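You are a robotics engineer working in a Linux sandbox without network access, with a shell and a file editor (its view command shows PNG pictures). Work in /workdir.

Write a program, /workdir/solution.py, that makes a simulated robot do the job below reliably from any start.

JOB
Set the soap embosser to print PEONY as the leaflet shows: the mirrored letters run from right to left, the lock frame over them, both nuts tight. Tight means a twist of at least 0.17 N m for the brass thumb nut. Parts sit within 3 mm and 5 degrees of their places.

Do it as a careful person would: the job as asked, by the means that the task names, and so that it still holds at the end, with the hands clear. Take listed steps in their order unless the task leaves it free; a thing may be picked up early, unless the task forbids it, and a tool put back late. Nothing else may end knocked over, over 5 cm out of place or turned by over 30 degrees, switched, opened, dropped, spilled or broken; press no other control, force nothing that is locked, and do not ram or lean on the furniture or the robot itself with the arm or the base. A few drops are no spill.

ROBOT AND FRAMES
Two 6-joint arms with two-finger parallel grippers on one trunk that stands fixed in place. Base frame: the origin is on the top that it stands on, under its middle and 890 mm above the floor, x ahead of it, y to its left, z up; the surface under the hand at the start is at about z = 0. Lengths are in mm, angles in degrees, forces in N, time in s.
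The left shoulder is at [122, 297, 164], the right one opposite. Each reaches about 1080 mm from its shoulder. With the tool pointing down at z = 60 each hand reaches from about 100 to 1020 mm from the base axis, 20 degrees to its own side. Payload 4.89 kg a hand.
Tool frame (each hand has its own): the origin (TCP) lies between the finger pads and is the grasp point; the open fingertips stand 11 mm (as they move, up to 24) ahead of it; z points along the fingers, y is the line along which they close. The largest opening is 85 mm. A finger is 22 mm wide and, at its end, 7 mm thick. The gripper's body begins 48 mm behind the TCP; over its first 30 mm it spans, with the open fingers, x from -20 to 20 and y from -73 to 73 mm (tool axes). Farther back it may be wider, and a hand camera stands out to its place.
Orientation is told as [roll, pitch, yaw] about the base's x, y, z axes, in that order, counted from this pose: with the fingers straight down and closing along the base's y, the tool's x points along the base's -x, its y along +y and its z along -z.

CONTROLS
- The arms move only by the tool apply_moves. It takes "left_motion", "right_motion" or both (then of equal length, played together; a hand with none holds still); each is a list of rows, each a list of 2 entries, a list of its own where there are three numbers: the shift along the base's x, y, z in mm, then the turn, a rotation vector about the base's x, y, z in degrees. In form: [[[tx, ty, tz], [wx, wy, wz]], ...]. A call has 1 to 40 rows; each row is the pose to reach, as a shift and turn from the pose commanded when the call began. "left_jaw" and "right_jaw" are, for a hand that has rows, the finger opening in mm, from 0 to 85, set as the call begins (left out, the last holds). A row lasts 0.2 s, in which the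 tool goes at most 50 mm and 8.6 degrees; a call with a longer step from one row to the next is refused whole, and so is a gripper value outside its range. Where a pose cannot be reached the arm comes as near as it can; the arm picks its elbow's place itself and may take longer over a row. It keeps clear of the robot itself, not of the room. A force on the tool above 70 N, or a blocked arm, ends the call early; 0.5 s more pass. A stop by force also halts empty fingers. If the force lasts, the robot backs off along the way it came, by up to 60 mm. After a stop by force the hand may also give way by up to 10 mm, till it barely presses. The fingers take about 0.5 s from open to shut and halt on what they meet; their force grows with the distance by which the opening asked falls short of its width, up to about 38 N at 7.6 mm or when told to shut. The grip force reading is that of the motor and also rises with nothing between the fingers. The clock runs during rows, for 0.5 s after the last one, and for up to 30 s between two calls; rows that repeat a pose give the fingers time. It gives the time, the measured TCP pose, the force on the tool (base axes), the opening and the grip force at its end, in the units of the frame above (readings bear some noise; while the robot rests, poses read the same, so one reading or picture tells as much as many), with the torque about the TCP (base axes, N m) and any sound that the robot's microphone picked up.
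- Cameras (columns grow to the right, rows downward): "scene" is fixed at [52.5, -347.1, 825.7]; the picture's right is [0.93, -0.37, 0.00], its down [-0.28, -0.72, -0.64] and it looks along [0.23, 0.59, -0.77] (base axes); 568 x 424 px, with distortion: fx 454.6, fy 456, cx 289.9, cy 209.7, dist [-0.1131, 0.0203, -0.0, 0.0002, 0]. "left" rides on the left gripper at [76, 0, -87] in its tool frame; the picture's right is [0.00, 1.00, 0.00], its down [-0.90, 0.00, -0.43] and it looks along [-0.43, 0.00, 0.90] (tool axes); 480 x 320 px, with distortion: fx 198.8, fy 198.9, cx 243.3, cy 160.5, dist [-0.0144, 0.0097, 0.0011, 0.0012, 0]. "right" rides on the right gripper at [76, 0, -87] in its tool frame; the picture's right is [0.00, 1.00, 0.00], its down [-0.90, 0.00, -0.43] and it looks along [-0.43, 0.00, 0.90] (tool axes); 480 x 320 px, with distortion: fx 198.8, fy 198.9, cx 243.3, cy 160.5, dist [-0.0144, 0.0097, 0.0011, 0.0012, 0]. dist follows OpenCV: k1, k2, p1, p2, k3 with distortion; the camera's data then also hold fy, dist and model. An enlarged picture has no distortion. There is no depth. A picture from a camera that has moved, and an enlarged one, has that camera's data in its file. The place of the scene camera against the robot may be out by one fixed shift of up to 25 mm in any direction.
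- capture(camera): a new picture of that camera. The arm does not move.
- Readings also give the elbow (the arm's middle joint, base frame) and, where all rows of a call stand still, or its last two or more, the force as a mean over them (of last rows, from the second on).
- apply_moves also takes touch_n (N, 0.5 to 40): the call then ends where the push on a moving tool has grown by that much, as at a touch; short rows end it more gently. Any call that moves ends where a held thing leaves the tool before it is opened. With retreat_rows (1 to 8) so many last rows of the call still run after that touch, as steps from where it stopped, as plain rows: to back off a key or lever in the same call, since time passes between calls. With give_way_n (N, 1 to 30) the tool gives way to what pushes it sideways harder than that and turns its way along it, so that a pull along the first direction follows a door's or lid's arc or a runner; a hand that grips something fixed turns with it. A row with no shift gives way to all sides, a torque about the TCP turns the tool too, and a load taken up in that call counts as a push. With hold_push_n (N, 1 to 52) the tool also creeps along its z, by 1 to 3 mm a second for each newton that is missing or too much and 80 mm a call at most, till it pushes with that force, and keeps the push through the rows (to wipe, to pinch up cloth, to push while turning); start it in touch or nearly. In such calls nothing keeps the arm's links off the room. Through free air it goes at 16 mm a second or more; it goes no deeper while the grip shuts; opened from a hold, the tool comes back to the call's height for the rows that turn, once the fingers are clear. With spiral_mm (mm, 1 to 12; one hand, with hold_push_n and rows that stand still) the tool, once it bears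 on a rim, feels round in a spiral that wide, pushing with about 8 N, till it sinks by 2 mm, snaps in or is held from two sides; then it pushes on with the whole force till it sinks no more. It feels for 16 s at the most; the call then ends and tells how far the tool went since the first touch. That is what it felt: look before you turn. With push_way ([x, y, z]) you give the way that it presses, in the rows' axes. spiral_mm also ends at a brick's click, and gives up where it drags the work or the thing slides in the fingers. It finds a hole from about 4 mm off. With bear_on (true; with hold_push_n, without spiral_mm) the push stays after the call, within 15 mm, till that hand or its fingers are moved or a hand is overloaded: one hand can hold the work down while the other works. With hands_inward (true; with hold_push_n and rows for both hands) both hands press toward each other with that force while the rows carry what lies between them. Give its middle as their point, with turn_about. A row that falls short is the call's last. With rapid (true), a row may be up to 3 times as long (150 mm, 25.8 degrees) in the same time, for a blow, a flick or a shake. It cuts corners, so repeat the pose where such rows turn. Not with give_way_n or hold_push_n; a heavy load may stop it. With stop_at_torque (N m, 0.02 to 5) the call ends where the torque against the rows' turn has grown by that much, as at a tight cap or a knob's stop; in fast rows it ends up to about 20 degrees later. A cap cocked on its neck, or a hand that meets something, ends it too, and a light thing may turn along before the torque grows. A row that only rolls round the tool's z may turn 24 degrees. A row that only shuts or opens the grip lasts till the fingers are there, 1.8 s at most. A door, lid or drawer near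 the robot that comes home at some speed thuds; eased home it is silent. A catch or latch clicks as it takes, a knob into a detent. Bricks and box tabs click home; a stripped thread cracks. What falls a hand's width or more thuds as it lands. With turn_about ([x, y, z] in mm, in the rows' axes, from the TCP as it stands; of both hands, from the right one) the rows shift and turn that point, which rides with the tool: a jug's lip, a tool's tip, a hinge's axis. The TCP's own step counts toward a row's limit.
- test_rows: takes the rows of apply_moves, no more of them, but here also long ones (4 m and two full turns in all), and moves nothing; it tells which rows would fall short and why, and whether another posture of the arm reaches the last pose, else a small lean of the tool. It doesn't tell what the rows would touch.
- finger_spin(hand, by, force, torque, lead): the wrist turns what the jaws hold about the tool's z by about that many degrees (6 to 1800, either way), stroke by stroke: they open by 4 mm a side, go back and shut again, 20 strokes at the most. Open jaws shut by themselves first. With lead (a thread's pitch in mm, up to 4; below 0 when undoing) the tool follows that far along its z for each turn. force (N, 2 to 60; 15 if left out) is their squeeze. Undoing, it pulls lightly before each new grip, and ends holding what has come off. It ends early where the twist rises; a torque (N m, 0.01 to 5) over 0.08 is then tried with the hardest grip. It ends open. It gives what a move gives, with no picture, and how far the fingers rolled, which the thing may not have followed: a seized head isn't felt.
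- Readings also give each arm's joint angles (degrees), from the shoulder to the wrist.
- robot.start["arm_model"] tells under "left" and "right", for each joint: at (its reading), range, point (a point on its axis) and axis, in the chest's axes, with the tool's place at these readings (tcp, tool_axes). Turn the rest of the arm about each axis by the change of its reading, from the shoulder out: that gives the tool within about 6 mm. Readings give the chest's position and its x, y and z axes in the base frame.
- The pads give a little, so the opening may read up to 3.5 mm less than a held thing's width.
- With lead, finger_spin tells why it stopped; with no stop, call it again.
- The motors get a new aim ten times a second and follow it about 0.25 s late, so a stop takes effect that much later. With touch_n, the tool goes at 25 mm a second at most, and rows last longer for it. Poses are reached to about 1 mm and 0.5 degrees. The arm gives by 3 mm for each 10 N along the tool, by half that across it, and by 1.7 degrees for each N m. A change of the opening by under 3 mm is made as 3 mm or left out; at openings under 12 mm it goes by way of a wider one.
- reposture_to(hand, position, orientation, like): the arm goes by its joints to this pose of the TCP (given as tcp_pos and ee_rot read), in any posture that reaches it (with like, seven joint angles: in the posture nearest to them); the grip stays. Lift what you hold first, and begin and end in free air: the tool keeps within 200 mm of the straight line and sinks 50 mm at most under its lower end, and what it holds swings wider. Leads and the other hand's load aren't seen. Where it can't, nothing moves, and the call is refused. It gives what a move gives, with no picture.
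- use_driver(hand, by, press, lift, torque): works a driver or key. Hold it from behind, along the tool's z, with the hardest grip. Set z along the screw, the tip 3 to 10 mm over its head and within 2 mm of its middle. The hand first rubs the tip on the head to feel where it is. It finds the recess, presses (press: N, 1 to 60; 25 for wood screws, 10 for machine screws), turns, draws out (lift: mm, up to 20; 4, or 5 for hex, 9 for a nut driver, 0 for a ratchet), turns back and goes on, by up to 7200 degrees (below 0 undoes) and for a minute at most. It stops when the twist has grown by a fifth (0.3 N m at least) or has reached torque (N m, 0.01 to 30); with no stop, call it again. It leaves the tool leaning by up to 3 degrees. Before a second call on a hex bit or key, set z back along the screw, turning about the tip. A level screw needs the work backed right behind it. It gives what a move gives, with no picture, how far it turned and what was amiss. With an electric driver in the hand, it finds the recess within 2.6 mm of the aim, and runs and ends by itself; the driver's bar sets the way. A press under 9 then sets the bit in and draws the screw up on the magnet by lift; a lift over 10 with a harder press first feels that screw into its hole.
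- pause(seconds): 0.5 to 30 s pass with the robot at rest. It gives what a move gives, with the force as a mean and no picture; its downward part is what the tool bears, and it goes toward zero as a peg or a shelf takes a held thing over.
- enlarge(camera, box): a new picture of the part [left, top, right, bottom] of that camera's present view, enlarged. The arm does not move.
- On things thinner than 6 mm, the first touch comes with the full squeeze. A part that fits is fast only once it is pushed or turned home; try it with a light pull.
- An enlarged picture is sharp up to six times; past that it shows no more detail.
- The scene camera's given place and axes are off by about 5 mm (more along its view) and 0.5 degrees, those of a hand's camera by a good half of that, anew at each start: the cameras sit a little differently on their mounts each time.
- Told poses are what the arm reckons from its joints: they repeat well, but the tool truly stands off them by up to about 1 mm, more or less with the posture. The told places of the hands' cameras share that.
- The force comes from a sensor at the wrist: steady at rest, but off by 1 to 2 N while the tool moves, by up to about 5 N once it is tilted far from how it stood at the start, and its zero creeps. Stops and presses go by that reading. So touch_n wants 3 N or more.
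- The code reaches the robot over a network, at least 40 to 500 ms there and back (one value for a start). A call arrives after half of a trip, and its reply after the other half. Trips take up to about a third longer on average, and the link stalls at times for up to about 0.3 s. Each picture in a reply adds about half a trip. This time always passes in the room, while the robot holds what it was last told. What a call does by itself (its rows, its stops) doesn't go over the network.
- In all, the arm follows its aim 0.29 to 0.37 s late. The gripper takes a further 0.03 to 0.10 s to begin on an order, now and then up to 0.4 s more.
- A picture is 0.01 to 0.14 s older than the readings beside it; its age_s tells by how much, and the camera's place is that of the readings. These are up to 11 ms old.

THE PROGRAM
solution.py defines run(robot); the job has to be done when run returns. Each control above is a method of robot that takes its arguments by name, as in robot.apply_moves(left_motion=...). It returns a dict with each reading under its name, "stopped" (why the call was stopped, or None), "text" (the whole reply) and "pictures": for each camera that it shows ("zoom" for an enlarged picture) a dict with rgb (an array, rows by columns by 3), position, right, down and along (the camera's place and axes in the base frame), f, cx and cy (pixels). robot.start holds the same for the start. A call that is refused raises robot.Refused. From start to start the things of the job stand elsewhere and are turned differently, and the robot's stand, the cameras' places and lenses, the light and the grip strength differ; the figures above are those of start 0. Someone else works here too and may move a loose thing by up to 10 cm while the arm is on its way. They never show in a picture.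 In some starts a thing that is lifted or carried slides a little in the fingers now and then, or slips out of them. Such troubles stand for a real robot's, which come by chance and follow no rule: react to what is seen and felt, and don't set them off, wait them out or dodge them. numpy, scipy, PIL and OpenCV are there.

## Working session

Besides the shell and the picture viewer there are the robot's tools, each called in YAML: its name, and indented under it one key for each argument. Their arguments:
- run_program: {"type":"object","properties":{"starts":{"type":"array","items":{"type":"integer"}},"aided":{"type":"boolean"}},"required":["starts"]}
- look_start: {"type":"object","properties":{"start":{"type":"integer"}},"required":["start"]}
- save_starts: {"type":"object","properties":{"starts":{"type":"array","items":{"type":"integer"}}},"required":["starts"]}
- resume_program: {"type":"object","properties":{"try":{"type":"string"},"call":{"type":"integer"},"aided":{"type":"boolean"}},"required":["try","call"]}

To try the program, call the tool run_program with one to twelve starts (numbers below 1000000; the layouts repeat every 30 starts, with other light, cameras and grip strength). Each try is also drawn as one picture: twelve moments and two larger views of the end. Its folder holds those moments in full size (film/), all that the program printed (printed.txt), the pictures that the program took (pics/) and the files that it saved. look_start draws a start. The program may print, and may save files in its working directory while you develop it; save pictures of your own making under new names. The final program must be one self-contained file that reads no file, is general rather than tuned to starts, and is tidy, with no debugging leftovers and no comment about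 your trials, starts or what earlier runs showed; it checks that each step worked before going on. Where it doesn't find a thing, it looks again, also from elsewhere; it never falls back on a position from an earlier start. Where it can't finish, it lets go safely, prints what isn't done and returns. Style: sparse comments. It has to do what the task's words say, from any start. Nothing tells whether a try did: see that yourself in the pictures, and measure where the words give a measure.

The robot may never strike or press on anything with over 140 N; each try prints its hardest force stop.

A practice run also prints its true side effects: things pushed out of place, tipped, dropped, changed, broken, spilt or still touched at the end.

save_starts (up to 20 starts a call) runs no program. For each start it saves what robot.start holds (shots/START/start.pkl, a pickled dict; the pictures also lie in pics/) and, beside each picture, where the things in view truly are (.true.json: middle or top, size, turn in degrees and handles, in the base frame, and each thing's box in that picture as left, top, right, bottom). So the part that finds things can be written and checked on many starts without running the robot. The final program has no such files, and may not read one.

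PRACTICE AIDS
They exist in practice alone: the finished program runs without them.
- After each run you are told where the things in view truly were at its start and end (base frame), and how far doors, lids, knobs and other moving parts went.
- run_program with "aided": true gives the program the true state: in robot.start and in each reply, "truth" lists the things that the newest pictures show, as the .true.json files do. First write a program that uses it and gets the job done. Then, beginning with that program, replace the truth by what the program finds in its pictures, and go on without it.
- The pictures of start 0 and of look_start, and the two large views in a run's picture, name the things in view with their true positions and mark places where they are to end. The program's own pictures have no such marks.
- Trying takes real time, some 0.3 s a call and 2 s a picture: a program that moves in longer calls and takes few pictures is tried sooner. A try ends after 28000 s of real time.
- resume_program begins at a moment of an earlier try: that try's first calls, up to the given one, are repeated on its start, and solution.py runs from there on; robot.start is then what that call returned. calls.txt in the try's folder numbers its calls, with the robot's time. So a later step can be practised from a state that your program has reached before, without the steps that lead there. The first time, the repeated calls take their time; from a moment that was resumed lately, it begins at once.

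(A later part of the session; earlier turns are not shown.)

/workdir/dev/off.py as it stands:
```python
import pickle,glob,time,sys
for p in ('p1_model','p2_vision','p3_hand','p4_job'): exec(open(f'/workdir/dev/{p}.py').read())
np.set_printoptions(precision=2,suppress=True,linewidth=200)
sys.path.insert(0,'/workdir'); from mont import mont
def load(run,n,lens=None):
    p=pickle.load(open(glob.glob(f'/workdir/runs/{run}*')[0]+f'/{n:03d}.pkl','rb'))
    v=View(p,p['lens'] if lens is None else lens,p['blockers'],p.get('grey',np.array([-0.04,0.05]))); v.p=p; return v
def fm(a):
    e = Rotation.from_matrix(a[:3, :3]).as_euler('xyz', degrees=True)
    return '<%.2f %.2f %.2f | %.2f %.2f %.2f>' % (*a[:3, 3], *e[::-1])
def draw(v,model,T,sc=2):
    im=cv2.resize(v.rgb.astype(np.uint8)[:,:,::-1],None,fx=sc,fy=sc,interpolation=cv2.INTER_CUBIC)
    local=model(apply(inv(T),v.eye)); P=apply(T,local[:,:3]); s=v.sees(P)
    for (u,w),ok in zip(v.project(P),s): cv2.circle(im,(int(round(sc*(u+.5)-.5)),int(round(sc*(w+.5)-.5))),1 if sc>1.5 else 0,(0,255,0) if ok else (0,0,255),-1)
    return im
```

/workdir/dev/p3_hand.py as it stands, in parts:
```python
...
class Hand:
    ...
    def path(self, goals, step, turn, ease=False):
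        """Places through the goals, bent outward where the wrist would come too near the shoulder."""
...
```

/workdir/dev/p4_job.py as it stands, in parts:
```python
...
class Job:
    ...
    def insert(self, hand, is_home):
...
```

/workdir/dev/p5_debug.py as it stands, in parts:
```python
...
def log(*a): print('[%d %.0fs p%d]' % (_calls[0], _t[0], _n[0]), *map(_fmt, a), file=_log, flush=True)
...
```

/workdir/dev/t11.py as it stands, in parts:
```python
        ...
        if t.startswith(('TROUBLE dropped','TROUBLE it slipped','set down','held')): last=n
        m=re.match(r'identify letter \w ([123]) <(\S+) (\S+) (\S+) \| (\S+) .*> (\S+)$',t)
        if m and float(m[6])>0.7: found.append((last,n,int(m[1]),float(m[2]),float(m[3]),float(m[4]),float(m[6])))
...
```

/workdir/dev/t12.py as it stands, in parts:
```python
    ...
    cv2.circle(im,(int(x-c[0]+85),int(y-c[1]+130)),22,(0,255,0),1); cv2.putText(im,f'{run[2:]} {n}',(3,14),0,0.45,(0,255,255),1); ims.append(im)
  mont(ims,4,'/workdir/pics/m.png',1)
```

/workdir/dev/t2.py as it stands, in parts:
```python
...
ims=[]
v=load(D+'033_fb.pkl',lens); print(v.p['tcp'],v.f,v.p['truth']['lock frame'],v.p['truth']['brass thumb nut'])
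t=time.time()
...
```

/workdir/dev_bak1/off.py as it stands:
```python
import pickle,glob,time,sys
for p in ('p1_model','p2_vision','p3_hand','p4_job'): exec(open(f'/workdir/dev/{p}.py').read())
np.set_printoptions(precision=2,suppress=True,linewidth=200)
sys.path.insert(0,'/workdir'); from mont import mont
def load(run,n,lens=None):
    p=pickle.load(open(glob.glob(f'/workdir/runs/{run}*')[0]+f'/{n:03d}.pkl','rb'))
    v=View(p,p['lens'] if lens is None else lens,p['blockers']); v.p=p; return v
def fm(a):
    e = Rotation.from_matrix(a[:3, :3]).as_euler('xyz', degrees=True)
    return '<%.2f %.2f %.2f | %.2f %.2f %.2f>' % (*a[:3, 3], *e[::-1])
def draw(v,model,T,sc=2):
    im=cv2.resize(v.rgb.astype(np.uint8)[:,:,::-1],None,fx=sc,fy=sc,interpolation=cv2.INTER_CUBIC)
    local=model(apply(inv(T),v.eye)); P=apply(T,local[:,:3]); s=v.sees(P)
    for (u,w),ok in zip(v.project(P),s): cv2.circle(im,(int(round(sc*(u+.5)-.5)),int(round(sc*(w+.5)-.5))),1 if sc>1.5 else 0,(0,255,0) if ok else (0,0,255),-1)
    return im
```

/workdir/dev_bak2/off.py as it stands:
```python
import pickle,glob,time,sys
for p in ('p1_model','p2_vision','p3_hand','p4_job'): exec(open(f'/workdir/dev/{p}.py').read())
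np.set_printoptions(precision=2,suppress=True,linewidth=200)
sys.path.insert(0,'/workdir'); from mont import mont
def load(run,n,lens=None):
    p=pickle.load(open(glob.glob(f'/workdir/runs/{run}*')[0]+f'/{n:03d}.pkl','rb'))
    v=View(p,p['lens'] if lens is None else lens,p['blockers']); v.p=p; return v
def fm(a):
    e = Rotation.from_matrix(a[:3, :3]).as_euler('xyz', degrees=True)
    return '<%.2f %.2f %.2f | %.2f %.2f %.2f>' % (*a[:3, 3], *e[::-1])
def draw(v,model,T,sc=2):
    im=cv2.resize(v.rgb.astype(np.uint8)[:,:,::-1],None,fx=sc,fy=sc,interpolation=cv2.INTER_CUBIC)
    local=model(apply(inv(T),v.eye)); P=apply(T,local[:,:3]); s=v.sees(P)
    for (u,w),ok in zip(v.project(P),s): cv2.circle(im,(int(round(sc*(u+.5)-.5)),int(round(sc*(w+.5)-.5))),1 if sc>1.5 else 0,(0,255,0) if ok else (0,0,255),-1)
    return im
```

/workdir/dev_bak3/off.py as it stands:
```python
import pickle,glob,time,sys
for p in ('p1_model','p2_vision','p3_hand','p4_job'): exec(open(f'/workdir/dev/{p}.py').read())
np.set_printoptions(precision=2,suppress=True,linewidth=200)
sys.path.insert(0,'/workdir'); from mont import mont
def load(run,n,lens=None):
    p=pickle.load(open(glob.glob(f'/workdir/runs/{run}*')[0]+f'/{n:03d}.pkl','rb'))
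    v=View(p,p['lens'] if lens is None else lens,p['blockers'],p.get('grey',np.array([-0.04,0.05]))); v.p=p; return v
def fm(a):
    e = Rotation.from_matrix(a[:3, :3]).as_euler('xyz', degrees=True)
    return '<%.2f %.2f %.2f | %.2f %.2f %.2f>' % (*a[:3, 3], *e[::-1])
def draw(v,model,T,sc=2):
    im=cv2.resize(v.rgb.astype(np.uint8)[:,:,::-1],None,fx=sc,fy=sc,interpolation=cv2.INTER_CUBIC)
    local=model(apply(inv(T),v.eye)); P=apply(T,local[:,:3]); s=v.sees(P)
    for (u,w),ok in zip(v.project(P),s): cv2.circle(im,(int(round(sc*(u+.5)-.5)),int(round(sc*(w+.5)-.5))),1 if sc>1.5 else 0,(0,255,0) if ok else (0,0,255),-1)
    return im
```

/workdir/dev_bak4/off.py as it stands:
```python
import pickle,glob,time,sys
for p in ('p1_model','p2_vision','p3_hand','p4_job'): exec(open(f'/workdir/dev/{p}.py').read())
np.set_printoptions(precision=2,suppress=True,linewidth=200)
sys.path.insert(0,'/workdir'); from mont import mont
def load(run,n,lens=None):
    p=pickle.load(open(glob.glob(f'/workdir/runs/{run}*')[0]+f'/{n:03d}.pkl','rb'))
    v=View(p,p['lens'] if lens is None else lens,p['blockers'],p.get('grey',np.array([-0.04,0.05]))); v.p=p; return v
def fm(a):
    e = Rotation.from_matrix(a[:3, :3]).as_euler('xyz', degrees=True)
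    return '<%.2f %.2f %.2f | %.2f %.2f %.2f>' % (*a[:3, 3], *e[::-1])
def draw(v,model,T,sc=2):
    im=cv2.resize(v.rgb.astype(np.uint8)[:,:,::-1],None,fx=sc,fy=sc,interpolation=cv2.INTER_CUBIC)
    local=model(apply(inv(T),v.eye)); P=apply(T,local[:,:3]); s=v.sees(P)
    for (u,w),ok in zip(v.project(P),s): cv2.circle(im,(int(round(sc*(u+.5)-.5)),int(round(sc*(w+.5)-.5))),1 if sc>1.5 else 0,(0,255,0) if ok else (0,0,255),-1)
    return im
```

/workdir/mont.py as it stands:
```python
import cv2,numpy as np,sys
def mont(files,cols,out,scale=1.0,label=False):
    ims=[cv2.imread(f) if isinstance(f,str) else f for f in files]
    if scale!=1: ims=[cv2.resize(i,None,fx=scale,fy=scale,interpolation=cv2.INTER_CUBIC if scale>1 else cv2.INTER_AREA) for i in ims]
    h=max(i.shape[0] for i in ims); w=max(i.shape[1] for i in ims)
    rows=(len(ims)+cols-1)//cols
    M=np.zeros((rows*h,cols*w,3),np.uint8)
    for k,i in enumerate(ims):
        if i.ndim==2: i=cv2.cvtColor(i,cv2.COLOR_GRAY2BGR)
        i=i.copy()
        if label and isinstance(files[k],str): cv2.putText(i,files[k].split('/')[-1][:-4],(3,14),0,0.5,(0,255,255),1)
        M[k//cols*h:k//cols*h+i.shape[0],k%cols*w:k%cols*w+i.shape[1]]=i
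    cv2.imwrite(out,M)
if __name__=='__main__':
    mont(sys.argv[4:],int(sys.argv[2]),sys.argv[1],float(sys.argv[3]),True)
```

```bash
cd /workdir; for s in 5 8 15 29 10 19; do echo "=== $s"; grep "DROP\|TRUTH\|TROUBLE\|set down\|BLOCKED\|GIVEN" runs/039_start$s/log.txt | grep -v "on purpose" | sed -E 's/(\.[0-9])[0-9]([ >])/\1\2/g; s/^\[[0-9]+ [0-9]+s /[/; s/letter //; s/\| .*>//; s/\.0([],])/\1/g; s/TROUBLE //; s/block //; s/brass thumb //' | cut -c1-70 | uniq -f1 -c | sed -E 's/^ +1 //; s/ +/ /g' | tr '\n' ';' | sed 's/;\(\[p[0-9]*\] DROP\)/\n\1/g'; echo; done
```

```text
=== 5
[p15] DROP P 3 8 <-108.6 15.7 50.1 ;[p16] TRUTH p [320, 221, 7] 90 [0, 14];[p50] BLOCKED 18.21;[p51] it is not where it was; 2 [p134] it was not found;[p225] BLOCKED 5.03;[p226] the fingers did not close on it;[p227] GIVEN UP setting the P;[p233] the fingers did not close on it
[p250] DROP E 5 11 <-140.0 -38.4 50.1 ;[p251] TRUTH e [287, 240, 21] 0 [8, 35]
[p265] DROP O 1 7 <-155.1 -53.2 49.6 ;[p266] TRUTH o [289, 257, 21] 0 [8, 35]
[p280] DROP N 21 27 <-53.7 -1.1 49.5 ;[p281] TRUTH n [322, 148, 33] 0 [20, 47]
[p295] DROP Y 7 18 <-154.6 -14.6 49.7 ;[p296] TRUTH y [315, 255, 21] 0 [8, 35]
[p311] DROP lock frame 1 15 <291.8 54.8 50.0 ;[p312] TRUTH lock frame [338, -199, 19] 0 [15, 23];[p312] TRUTH lock frame board [315, -196, 8] 0 [0, 15]
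[p325] DROP nut at the P end 8 10 <104.2 -1.8 49.6 ;[p326] TRUTH nut [272, -129, 16] 0 [8, 23];[p326] TRUTH nut [296, -34, 8] 180 [0, 15];[p334] it slipped out of the fingers
[p346] DROP nut at the Y end 4 8 <29.5 6.2 49.6 ;[p347] TRUTH nut [303, 19, 42] 0 [34, 49];[p347] TRUTH nut [310, 63, 38] 55 [22, 54]; 3 [p400] it was not found;[p491] GIVEN UP starting the nut at the Y end;
=== 8
[p15] DROP P 5 8 <-17.7 33.0 49.3 ;[p16] TRUTH p [324, 63, 27] 90 [20, 34];[p24] set down <218.3 -79.8 14.5 18.80
[p37] DROP E 0 12 <-179.5 87.7 50.1 ;[p38] TRUTH e [332, 256, 17] 77 [8, 27]; 3 [p124] it was not found;[p261] GIVEN UP setting the E;[p288] it slipped out of the fingers;[p322] set down <241.8 232.5 22.1 18.80
[p335] DROP N 3 9 <-182.0 67.4 50.0 ;[p336] TRUTH n [300, 229, 15] 90 [8, 22];[p344] it slipped out of the fingers;[p354] set down <190.0 179.9 12.3 18.80; 2 [p363] it is not where it was;[p469] it was not found; 2 [p521] it is not where it was;[p542] GIVEN UP setting the N;
=== 15
[p15] DROP P 12 18 <-60.5 -36.5 49.8 ;[p16] TRUTH p [246, 60, 7] 90 [0, 14];[p24] set down <237.6 -95.9 -0.0 18.80;[p31] it is not where it was;[p66] set down <240.1 66.7 14.1 18.80
[p80] DROP E 10 13 <-23.8 -22.8 49.7 ;[p81] TRUTH e [325, 17, 33] 0 [20, 47]
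[p96] DROP O 3 9 <-148.5 -107.7 49.7 ;[p97] TRUTH o [270, 147, 7] 90 [0, 14];[p105] set down <233.8 93.0 14.2 18.80
[p118] DROP N 0 10 <-278.4 -65.6 50.0 ;[p119] TRUTH n [355, 276, 21] 0 [8, 35]
[p133] DROP Y 2 25 <-215.3 -101.7 50.1 ;[p134] TRUTH y [317, 232, 21] 0 [8, 35];[p141] it slipped out of the fingers;[p149] set down <229.8 16.4 13.5 18.80
[p162] DROP lock frame 6 15 <191.6 -3.9 50.4 ;[p163] TRUTH lock frame [286, -197, 21] 30 [8, 35];[p163] TRUTH lock frame board [315, -254, 8] 0 [0, 15]; 3 [p275] it was not found;[p486] GIVEN UP laying the lock frame
[p500] DROP nut at the P end 7 9 <107.4 2.2 49.8 ;[p501] TRUTH nut [300, -214, 17] 13 [6, 28];[p501] TRUTH nut [320, -115, 26] 20 [13, 39]; 3 [p591] it was not found;[p710] GIVEN UP starting the nut at the Y end;
=== 29
[p15] DROP P 1 23 <-166.8 -58.7 49.8 ;[p16] TRUTH p [360, 116, 21] 0 [8, 35]
[p30] DROP E 10 34 <-154.0 -132.1 49.5 ;[p31] TRUTH e [300, 154, 21] 0 [8, 35]; 2 [p37] BLOCKED 9.61;[p40] set down <348.2 134.5 7.7 13.70
[p53] DROP O 19 20 <-0.6 -0.7 48.8 ;[p54] TRUTH o [309, -48, 27] 0 [14, 41]
[p69] DROP N 4 11 <-192.2 -122.8 48.8 ;[p70] TRUTH n [299, 157, 15] 90 [8, 22];[p112] set down <189.8 56.6 13.4 18.80
[p125] DROP Y 2 9 <-178.4 -95.8 49.6 ;[p126] TRUTH y [337, 153, 21] 0 [8, 35]
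[p140] DROP lock frame 25 33 <45.5 13.1 49.0 ;[p141] TRUTH lock frame [292, -91, 36] 42 [20, 53]; 3 [p253] it was not found;[p464] GIVEN UP laying the lock frame
[p482] DROP nut at the P end 3 8 <184.9 83.8 49.6 ;[p483] TRUTH nut [247, -143, 8] 0 [0, 15];[p490] BLOCKED 22.71;[p491] it is not where it was;[p498] BLOCKED 8.51;[p499] BLOCKED 22.20; 7 [p500] it is not where it was;[p547] GIVEN UP starting the nut at the P end;
=== 10
[p15] DROP P 17 31 <-61.7 -35.3 49.9 ;[p16] TRUTH p [268, 111, 7] 90 [0, 14]; 2 [p91] it was not found;[p215] set down <241.5 318.4 23.8 18.80
[p228] DROP E 6 10 <-65.7 -41.9 49.3 ;[p229] TRUTH e [184, 145, 7] 90 [0, 14];[p250] set down <296.0 278.7 19.7 18.80
[p262] DROP O 0 8 <-150.5 -129.7 50.2 ;[p263] TRUTH o [231, 219, 21] 0 [8, 35]
[p276] DROP N 18 25 <-66.1 -30.0 49.7 ;[p277] TRUTH n [274, 72, 27] 90 [20, 34];[p285] set down <200.1 156.3 12.3 19.20
[p298] DROP Y 7 15 <-153.2 -46.4 50.2 ;[p299] TRUTH y [315, 181, 12] 64 [0, 23];[p307] it is not where it was;[p398] it was not found;[p430] it is not where it was;[p517] it was not found;[p518] GIVEN UP setting the Y
[p523] DROP lock frame 4 14 <196.0 177.2 48.7 ;[p524] TRUTH lock frame [295, -240, 17] 13 [8, 25];[p524] TRUTH lock frame board [306, -267, 8] 0 [0, 15]
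[p537] DROP nut at the P end 3 7 <155.2 83.6 50.0 ;[p538] TRUTH nut [238, -151, 8] 0 [0, 15]
[p550] DROP nut at the Y end 5 14 <156.4 124.0 49.0 ;[p551] TRUTH nut [298, -135, 8] 0 [0, 15];
=== 19
[p16] BLOCKED 9.52
[p17] DROP P 2 8 <-56.0 -165.2 49.9 ;[p18] TRUTH p [293, 103, 15] 90 [8, 22];[p26] set down <214.0 58.6 13.8 18.80
[p38] DROP E 9 13 <-27.2 -63.3 49.9 ;[p39] TRUTH e [296, 7, 7] 90 [0, 14];[p57] it is not where it was; 2 [p135] it was not found;[p243] set down <239.9 122.8 20.2 18.80;[p255] it slipped out of the fingers
[p268] DROP N 7 28 <-118.1 -221.7 49.5 ;[p269] TRUTH n [319, 158, 15] 90 [8, 22];[p313] BLOCKED 11.77;[p314] set down <231.7 26.2 -0.1 26.40;[p323] set down <298.1 119.4 20.5 19.20
[p337] DROP Y 4 14 <-130.3 -157.3 49.4 ;[p338] TRUTH y [354, 134, 15] 90 [8, 22];[p345] set down <256.1 120.9 21.4 18.80
[p357] DROP lock frame 7 28 <99.2 231.0 49.3 ;[p358] TRUTH lock frame [291, -331, 21] 28 [8, 34];[p358] TRUTH lock frame board [314, -349, 8] 0 [0, 15]; 8 [p364] it is not where it was;[p515] GIVEN UP laying the lock frame;[p521] BLOCKED 15.95
[p522] DROP nut at the P end 11 16 <83.7 40.4 50.0 ;[p531] set down <190.3 23.4 12.2 24.40;[p543] set down <267.5 127.7 17.3 24.40;[p548] it slipped out of the fingers;[p556] set down <289.7 129.6 18.8 24.40;[p563] set down <349.8 173.3 17.3 24.40; 3 [p614] it was not found;[p719] GIVEN UP starting the nut at the Y end;
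```

```bash
cd /workdir; cat > dev/ms.py <<'E'
# usage: ms.py cols scale run:n,n,n run:n ...
import sys,pickle,glob,cv2,numpy as np,os
sys.path.insert(0,'/workdir')
from mont import mont
cols,sc=int(sys.argv[1]),float(sys.argv[2]); ims=[]
for a in sys.argv[3:]:
    r,ns=a.split(':')
    for n in map(int,ns.split(',')):
        p=pickle.load(open(f'/workdir/runs/{r}/{n:03d}.pkl','rb')); im=cv2.resize(p['rgb'][:,:,::-1],None,fx=sc,fy=sc,interpolation=cv2.INTER_AREA).copy()
        if 'marks' in p:
            for (u,w),ok in zip(*p['marks']):
                u,w=int(round((u+.5)*sc-.5)),int(round((w+.5)*sc-.5))
                if 0<=u<im.shape[1] and 0<=w<im.shape[0]: im[w,u]=(0,255,0) if ok else (0,0,255)
        cv2.putText(im,r.split('start')[1]+':'+str(n),(3,14),0,0.5,(0,255,255),1); ims.append(im)
mont(ims,cols,'/workdir/pics/m.png',1)
E
python dev/ms.py 4 0.68 039_start5:21,50,51,226 039_start8:44,361,362,363 039_start10:21,22,305,307 039_start19:44,57,363,364; for a in "5 p1[7-9]\]\|p2[0-9]\]\|p4[6-9]\]\|p5[01]\]" "10 p1[7-9]\]\|p2[0-9]\]"; do set -- $a; grep "$2" runs/039_start$1/log.txt | grep -v "read\|spots" | sed -E 's/(\.[0-9])[0-9]([ >])/\1\2/g; s/identify letter/id/; s/ -?0\.0 -?0\.0>/>/g' | grep -v "id .* 0\.[0-4][0-9]* *$" | cut -c1-140; echo; done
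```

```text
[48 95s p22] id P 1 <319.6 222.0 -0.0 | 33.0> 0.7 
[84 202s p48] id P 1 <318.9 221.4 -0.0 | 32.4> 0.9 
[85 202s p49] grip left 2.7 <306.1 213.2 27.4 | 32.4 -25.0 -0.0> <226.0 165.5 38.9 | -90.0 60.0 0.0> 19 0
[87 215s p50] hover <320.0 221.9 -0.0 | 32.6> 0.95
[89 219s p50] BLOCKED 18.21
[90 220s p50] grip left 7.4 <320.0 221.9 29.3 | -57.3> <226.0 92.7 37.4 | -0.0> 26 0
[93 226s p51] hover <319.8 221.5 -0.0 | 33.9> 0.62
[93 226s p51] TROUBLE it is not where it was
```

View /workdir/pics/m.png

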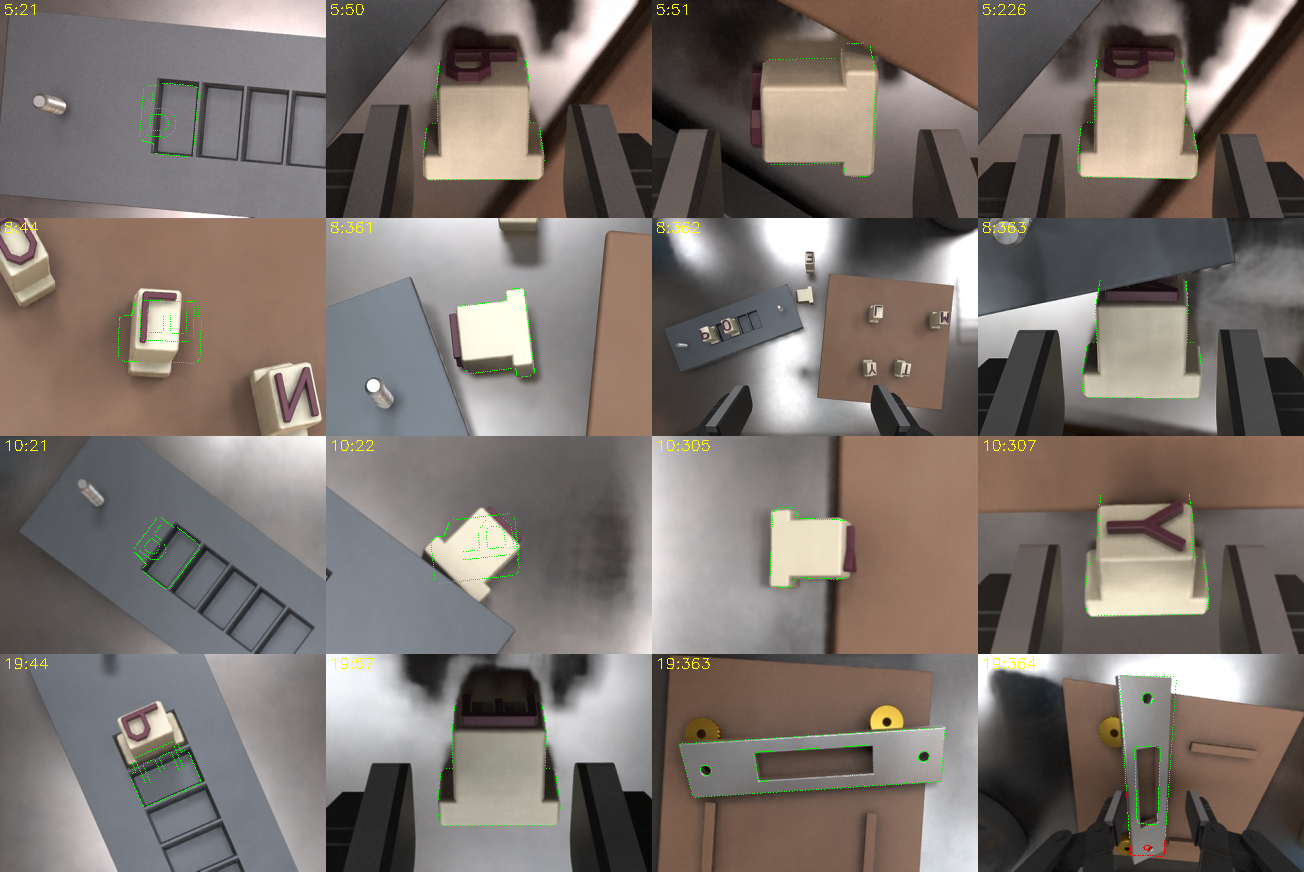

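```bash
cd /workdir; f(){ grep "$2" runs/039_start$1/log.txt | grep -v "read\|spots" | sed -E 's/(\.[0-9])[0-9]([ >])/\1\2/g; s/identify letter/id/; s/ -?0\.0 -?0\.0>/>/g' | grep -v "id .* 0\.[0-3][0-9]* *$" | cut -c1-150; echo; }; f 5 "p22[4-6]\]\|p23[2-3]\]"; f 19 "p5[5-7]\]"; f 8 "p35[3-4]\]\|p36[1-3]\]"; f 15 "p2[2-4]\]\|p3[01]\]"; f 29 "p3[5-9]\]\|p40\]"; f 19 "p31[1-4]\]"; f 19 "p1[4-6]\]"; python - <<'E'
import pickle
p=pickle.load(open('/workdir/runs/039_start10/307.pkl','rb')); print([t for t in p['truth'] if 'block' in t['name']])
E
```

```text
[298 785s p224] grip left 7.5 <319.1 221.6 29.3 | -57.2> <224.0 90.1 37.4 | -0.0> 26 0
[300 808s p225] hover <320.0 221.4 -0.0 | 34.4> 0.74
[303 814s p225] BLOCKED 5.03
[304 815s p225] grip left 8.0 <321.6 222.5 29.6 | 34.4> <224.0 92.1 37.7 | 90.0> 19 7
[307 821s p226] hover <320.1 221.9 0.0 | 32.5> 0.95
[310 826s p226] at grasp <-0.0 -0.1 1.7 | 0.0 -0.3 0.2>
[312 830s p226] TROUBLE the fingers did not close on it
[321 835s p232] grip left 8.1 <320.3 222.2 29.6 | 34.9> <226.0 91.3 37.7 | 90.0> 19 7
[323 853s p233] hover <319.5 221.6 -0.0 | 35.2> 0.95
[327 859s p233] at grasp <0.1 -0.3 2.8 | -0.3 0.2 -0.0>
[329 863s p233] TROUBLE the fingers did not close on it

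[129 283s p55] id E 1 <296.0 8.6 -0.0 | 106.9> 0.7 
[130 283s p56] grip right 5.2 <300.4 -5.9 27.4 | 106.9 -25.0 0.0> <206.0 6.1 38.9 | 90.0 60.0 -0.0> 19 0
[132 299s p57] hover <294.8 8.4 -0.0 | 106.8> 0.00
[132 299s p57] TROUBLE it is not where it was

[537 1224s p353] grip left 7.8 <343.6 259.6 35.4 | -163.5 -25.0 0.0> <190.0 153.9 38.9 | -90.0 60.0 0.0> 19 0
[539 1249s p354] hover <330.0 254.5 8.1 | -164.7> 0.85
[542 1254s p354] at grasp <0.2 0.1 1.0 | 0.1 -0.0 -0.1>
[543 1256s p354] held 18.8 <1.9 0.0 -32.3 | 0.0 25.0 0.0>
[547 1268s p354] set down <190.0 179.9 12.3 | -91.8 84.7 -1.6> 18.80
[557 1276s p361] id N 1 <242.5 162.0 -0.0 | 97.4> 0.8 
[557 1276s p361] id N 2 <251.0 167.0 19.9 | -74.3> 0.5 
[557 1276s p361] id N 3 <248.0 161.7 8.0 | 7.8> 0.6 
[558 1276s p362] grip left 7.1 <244.5 146.9 27.4 | 97.4 -25.0 0.0> <274.0 294.4 38.9 | -90.0 60.0 0.0> 19 0
[560 1299s p363] hover <242.7 163.0 -0.1 | 96.4> 0.00
[560 1299s p363] TROUBLE it is not where it was

[48 93s p22] id P 1 <243.9 57.7 -0.0 | -179.8> 0.7 
[48 93s p22] id P 2 <254.0 50.0 20.0 | 91.8> 0.4 
[48 93s p22] id P 3 <248.0 55.8 8.0 | -89.5> 0.4 
[49 93s p23] refused left 1.5 <259.1 57.7 27.3 | -179.8 -25.0 -0.0> <238.0 -8.8 38.9 | -90.0 60.0 0.0>
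[49 93s p23] refused left 1.6 <259.1 57.7 27.3 | -179.8 -25.0 -0.0> <238.0 -74.5 38.9 | 90.0 60.0 -0.0>
[50 113s p23] refused right 2.4 <259.1 57.7 27.3 | -179.8 -25.0 -0.0> <238.0 -74.5 38.9 | 90.0 60.0 -0.0>
[50 113s p23] refused right 3.4 <259.1 57.7 27.3 | -179.8 -25.0 -0.0> <238.0 -8.8 38.9 | -90.0 60.0 0.0>
[50 113s p23] grip left 4.8 <248.9 57.7 29.6 | 0.1> <238.0 -100.7 37.7 | -90.0> 19 0
[52 119s p24] hover <245.5 58.0 0.0 | -179.6> 0.91
[55 124s p24] at grasp <0.6 0.1 0.0 | -0.1>
[56 125s p24] held 18.8 <-5.6 -0.0 -29.7 | -180.0>
[60 136s p24] set down <237.6 -95.9 -0.0 | 90.0 0.0 0.2> 18.80
[70 163s p30] grip right 3.1 <244.6 -114.0 47.4 | 90.0 -25.0 0.0> <190.0 25.4 38.9 | 90.0 60.0 -0.0> 19 0
[72 169s p31] hover <244.4 -90.9 8.0 | 90.0> 0.00
[72 169s p31] TROUBLE it is not where it was

[90 152s p36] id E 0 <298.5 156.0 8.0 | -0.0> 0.9 
[90 152s p36] grip left 0.0 <295.5 156.0 42.2 | -0.0> <299.9 -56.8 48.2 | -127.1> 19 0
[92 158s p37] hover <299.3 156.1 7.9 | -0.0> 0.77
[94 163s p37] BLOCKED 9.61
[95 164s p37] grip left 4.2 <296.3 156.1 42.1 | 179.9> <299.9 -56.8 48.2 | 52.8> 19 0
[98 174s p38] hover <299.2 155.8 8.0 | 0.1> 0.97
[100 177s p38] BLOCKED 9.61
[102 178s p39] refused left 11.9 <299.2 155.8 42.3 | 90.1> <348.0 134.4 42.2 | 0.0>
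[102 178s p39] grip left 11.9 <299.2 155.8 42.3 | -89.8> <348.0 134.4 42.2 | -0.0> 13.5 0
[105 185s p40] hover <299.4 155.9 8.0 | 0.0> 0.97
[108 190s p40] at grasp <0.7 -0.8 -0.0 | -0.2 -0.4 0.0>
[109 192s p40] held 13.7 <-0.9 0.0 -34.1 | 90.0>
[113 202s p40] set down <348.2 134.5 7.7 | 90.0 -0.1 0.0> 13.70

[504 1252s p311] id N 1 <318.9 159.4 8.0 | 94.7> 0.9 
[504 1252s p311] id N 3 <320.2 154.3 8.0 | -8.1> 0.4 
[505 1252s p312] grip left 3.1 <320.1 144.2 35.4 | 94.7 -25.0 0.0> <266.0 93.3 38.9 | -90.0 60.0 0.0> 19 0
[507 1269s p313] hover <319.4 159.5 8.0 | 95.1> 0.95
[509 1273s p313] BLOCKED 11.77
[510 1274s p313] grip left 8.1 <319.4 159.5 37.4 | 5.1> <232.0 26.5 37.4 | -0.0> 26 0
[513 1281s p314] hover <319.6 159.6 7.8 | 94.6> 0.95
[516 1286s p314] at grasp <-0.1 -0.2 0.5 | -0.0 -0.2 -0.1>
[517 1288s p314] held 26.4 <0.0 0.0 -30.0 | 90.0>
[521 1297s p314] set down <231.7 26.2 -0.1 | 90.0 -0.2 0.2> 26.40

[30 72s p14] id P 0 <303.8 141.7 8.0 | -169.3> 0.8 
[30 72s p14] grip left 0.3 <306.7 142.3 42.2 | 10.6> <259.9 -91.3 48.1 | 23.7> 19 0
[32 78s p15] hover <276.2 129.8 8.0 | -167.6> 0.90
[34 80s p16] hover <276.2 129.9 8.0 | -167.8> 0.98
[36 84s p16] BLOCKED 9.52
[37 86s p16] grip left 3.6 <279.1 130.5 42.2 | -167.8> <259.9 -91.3 48.1 | -156.2> 19 0

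[{'name': 'letter p block', 'centre': [243.0, -6.0, 27.0], 'size': [14.0, 26.0, 27.0], 'yaw': -127.0, 'tilt': 0, 'foot_top_z': [14.0, 41.0]}, {'name': 'letter e block', 'centre': [253.0, 7.0, 27.0], 'size': [14.0, 26.0, 27.0], 'yaw': -127.0, 'tilt': 0, 'foot_top_z': [14.0, 41.0]}, {'name': 'letter o block', 'centre': [263.0, 22.0, 27.0], 'size': [14.0, 26.0, 27.0], 'yaw': -127.0, 'tilt': 0, 'foot_top_z': [14.0, 41.0]}, {'name': 'letter n block', 'centre': [274.0, 35.0, 27.0], 'size': [14.0, 26.0, 27.0], 'yaw': 53.0, 'tilt': 0, 'foot_top_z': [14.0, 41.0]}, {'name': 'letter y block', 'centre': [315.0, 181.0, 12.0], 'size': [14.0, 26.0, 27.0], 'yaw': -91.0, 'tilt': 64, 'foot_top_z': [0.0, 23.0]}, {'name': 'letter l block', 'centre': [251.0, 267.0, 21.0], 'size': [14.0, 26.0, 27.0], 'yaw': -89.0, 'tilt': 0, 'foot_top_z': [8.0, 35.0]}, {'name': 'letter t block', 'centre': [332.0, 314.0, 21.0], 'size': [14.0, 26.0, 27.0], 'yaw': -95.0, 'tilt': 0, 'foot_top_z': [8.0, 35.0]}, {'name': 'letter m block', 'centre': [253.0, 363.0, 21.0], 'size': [14.0, 26.0, 27.0], 'yaw': -88.0, 'tilt': 0, 'foot_top_z': [8.0, 35.0]}]
```

```bash
cd /workdir; cat > dev/bench_make.py <<'E'
exec(open('/workdir/dev/off.py').read())
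import re,ast,os,random
out=[]
for d in sorted(glob.glob('/workdir/runs/'+sys.argv[1]+'*')):
    run=os.path.basename(d); base=None; seen=set(); letters=[]; cur='P'; info={}
    for l in open(d+'/log.txt'):
        m=re.match(r'\[\d+ \d+s p(\d+)\] (.*)',l)
        if not m: continue
        n,t=int(m[1]),m[2]
        if t.startswith('STATE'): base=ast.literal_eval(t[6:])['base']
        g=re.match(r'gauge letter (\w)',t)
        if g: letters=letters+[g[1]]
        g=re.match(r'identify (letter \w|lock frame|nut)',t)
        if g: cur=g[1]; info[n]=('id',cur,base,letters)
        if t.startswith('hover'): info[n]=('hover',cur,base,letters)
    for n,(what,cur,base,letters) in info.items():
        p=pickle.load(open(f'{d}/{n:03d}.pkl','rb')); g=p['asked'][0]
        key='block' if 'letter' in cur else 'nut' if cur=='nut' else 'lock frame'
        near=[t for t in p['truth'] if key in t['name'] and 'board' not in t['name'] and t.get('tilt',0)>8 and norm(np.array(t['centre'][:2])-g[:2,3])<(30 if key!='lock frame' else 80)]
        far=not any(key in t['name'] and t.get('tilt',0)>8 and norm(np.array(t['centre'][:2])-g[:2,3])<55 for t in p['truth'])
        k=(what,tuple(np.round(p['T'][:3,3]/25)),tuple(np.round(np.array(near[0]['centre'])/4)) if near else tuple(np.round(g[:2,3]/15)))
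        if k in seen or not (near or far): continue
        seen.add(k); out.append(dict(run=run,n=n,what=what,part=cur,base=base,letters=letters,true=near[0] if near else None))
pickle.dump(out,open('/workdir/dev/bench_'+sys.argv[1]+'.pkl','wb'))
from collections import Counter
print(Counter((c['what'],c['part'][:3],c['true'] is not None) for c in out))
E
python dev/bench_make.py 039
```

```text
Counter({('id', 'let', False): 498, ('id', 'loc', False): 143, ('id', 'nut', False): 118, ('hover', 'let', False): 57, ('id', 'let', True): 46, ('hover', 'let', True): 23, ('hover', 'nut', False): 17, ('id', 'nut', True): 16, ('id', 'loc', True): 15, ('hover', 'loc', False): 6, ('hover', 'nut', True): 6, ('hover', 'loc', True): 2})
```

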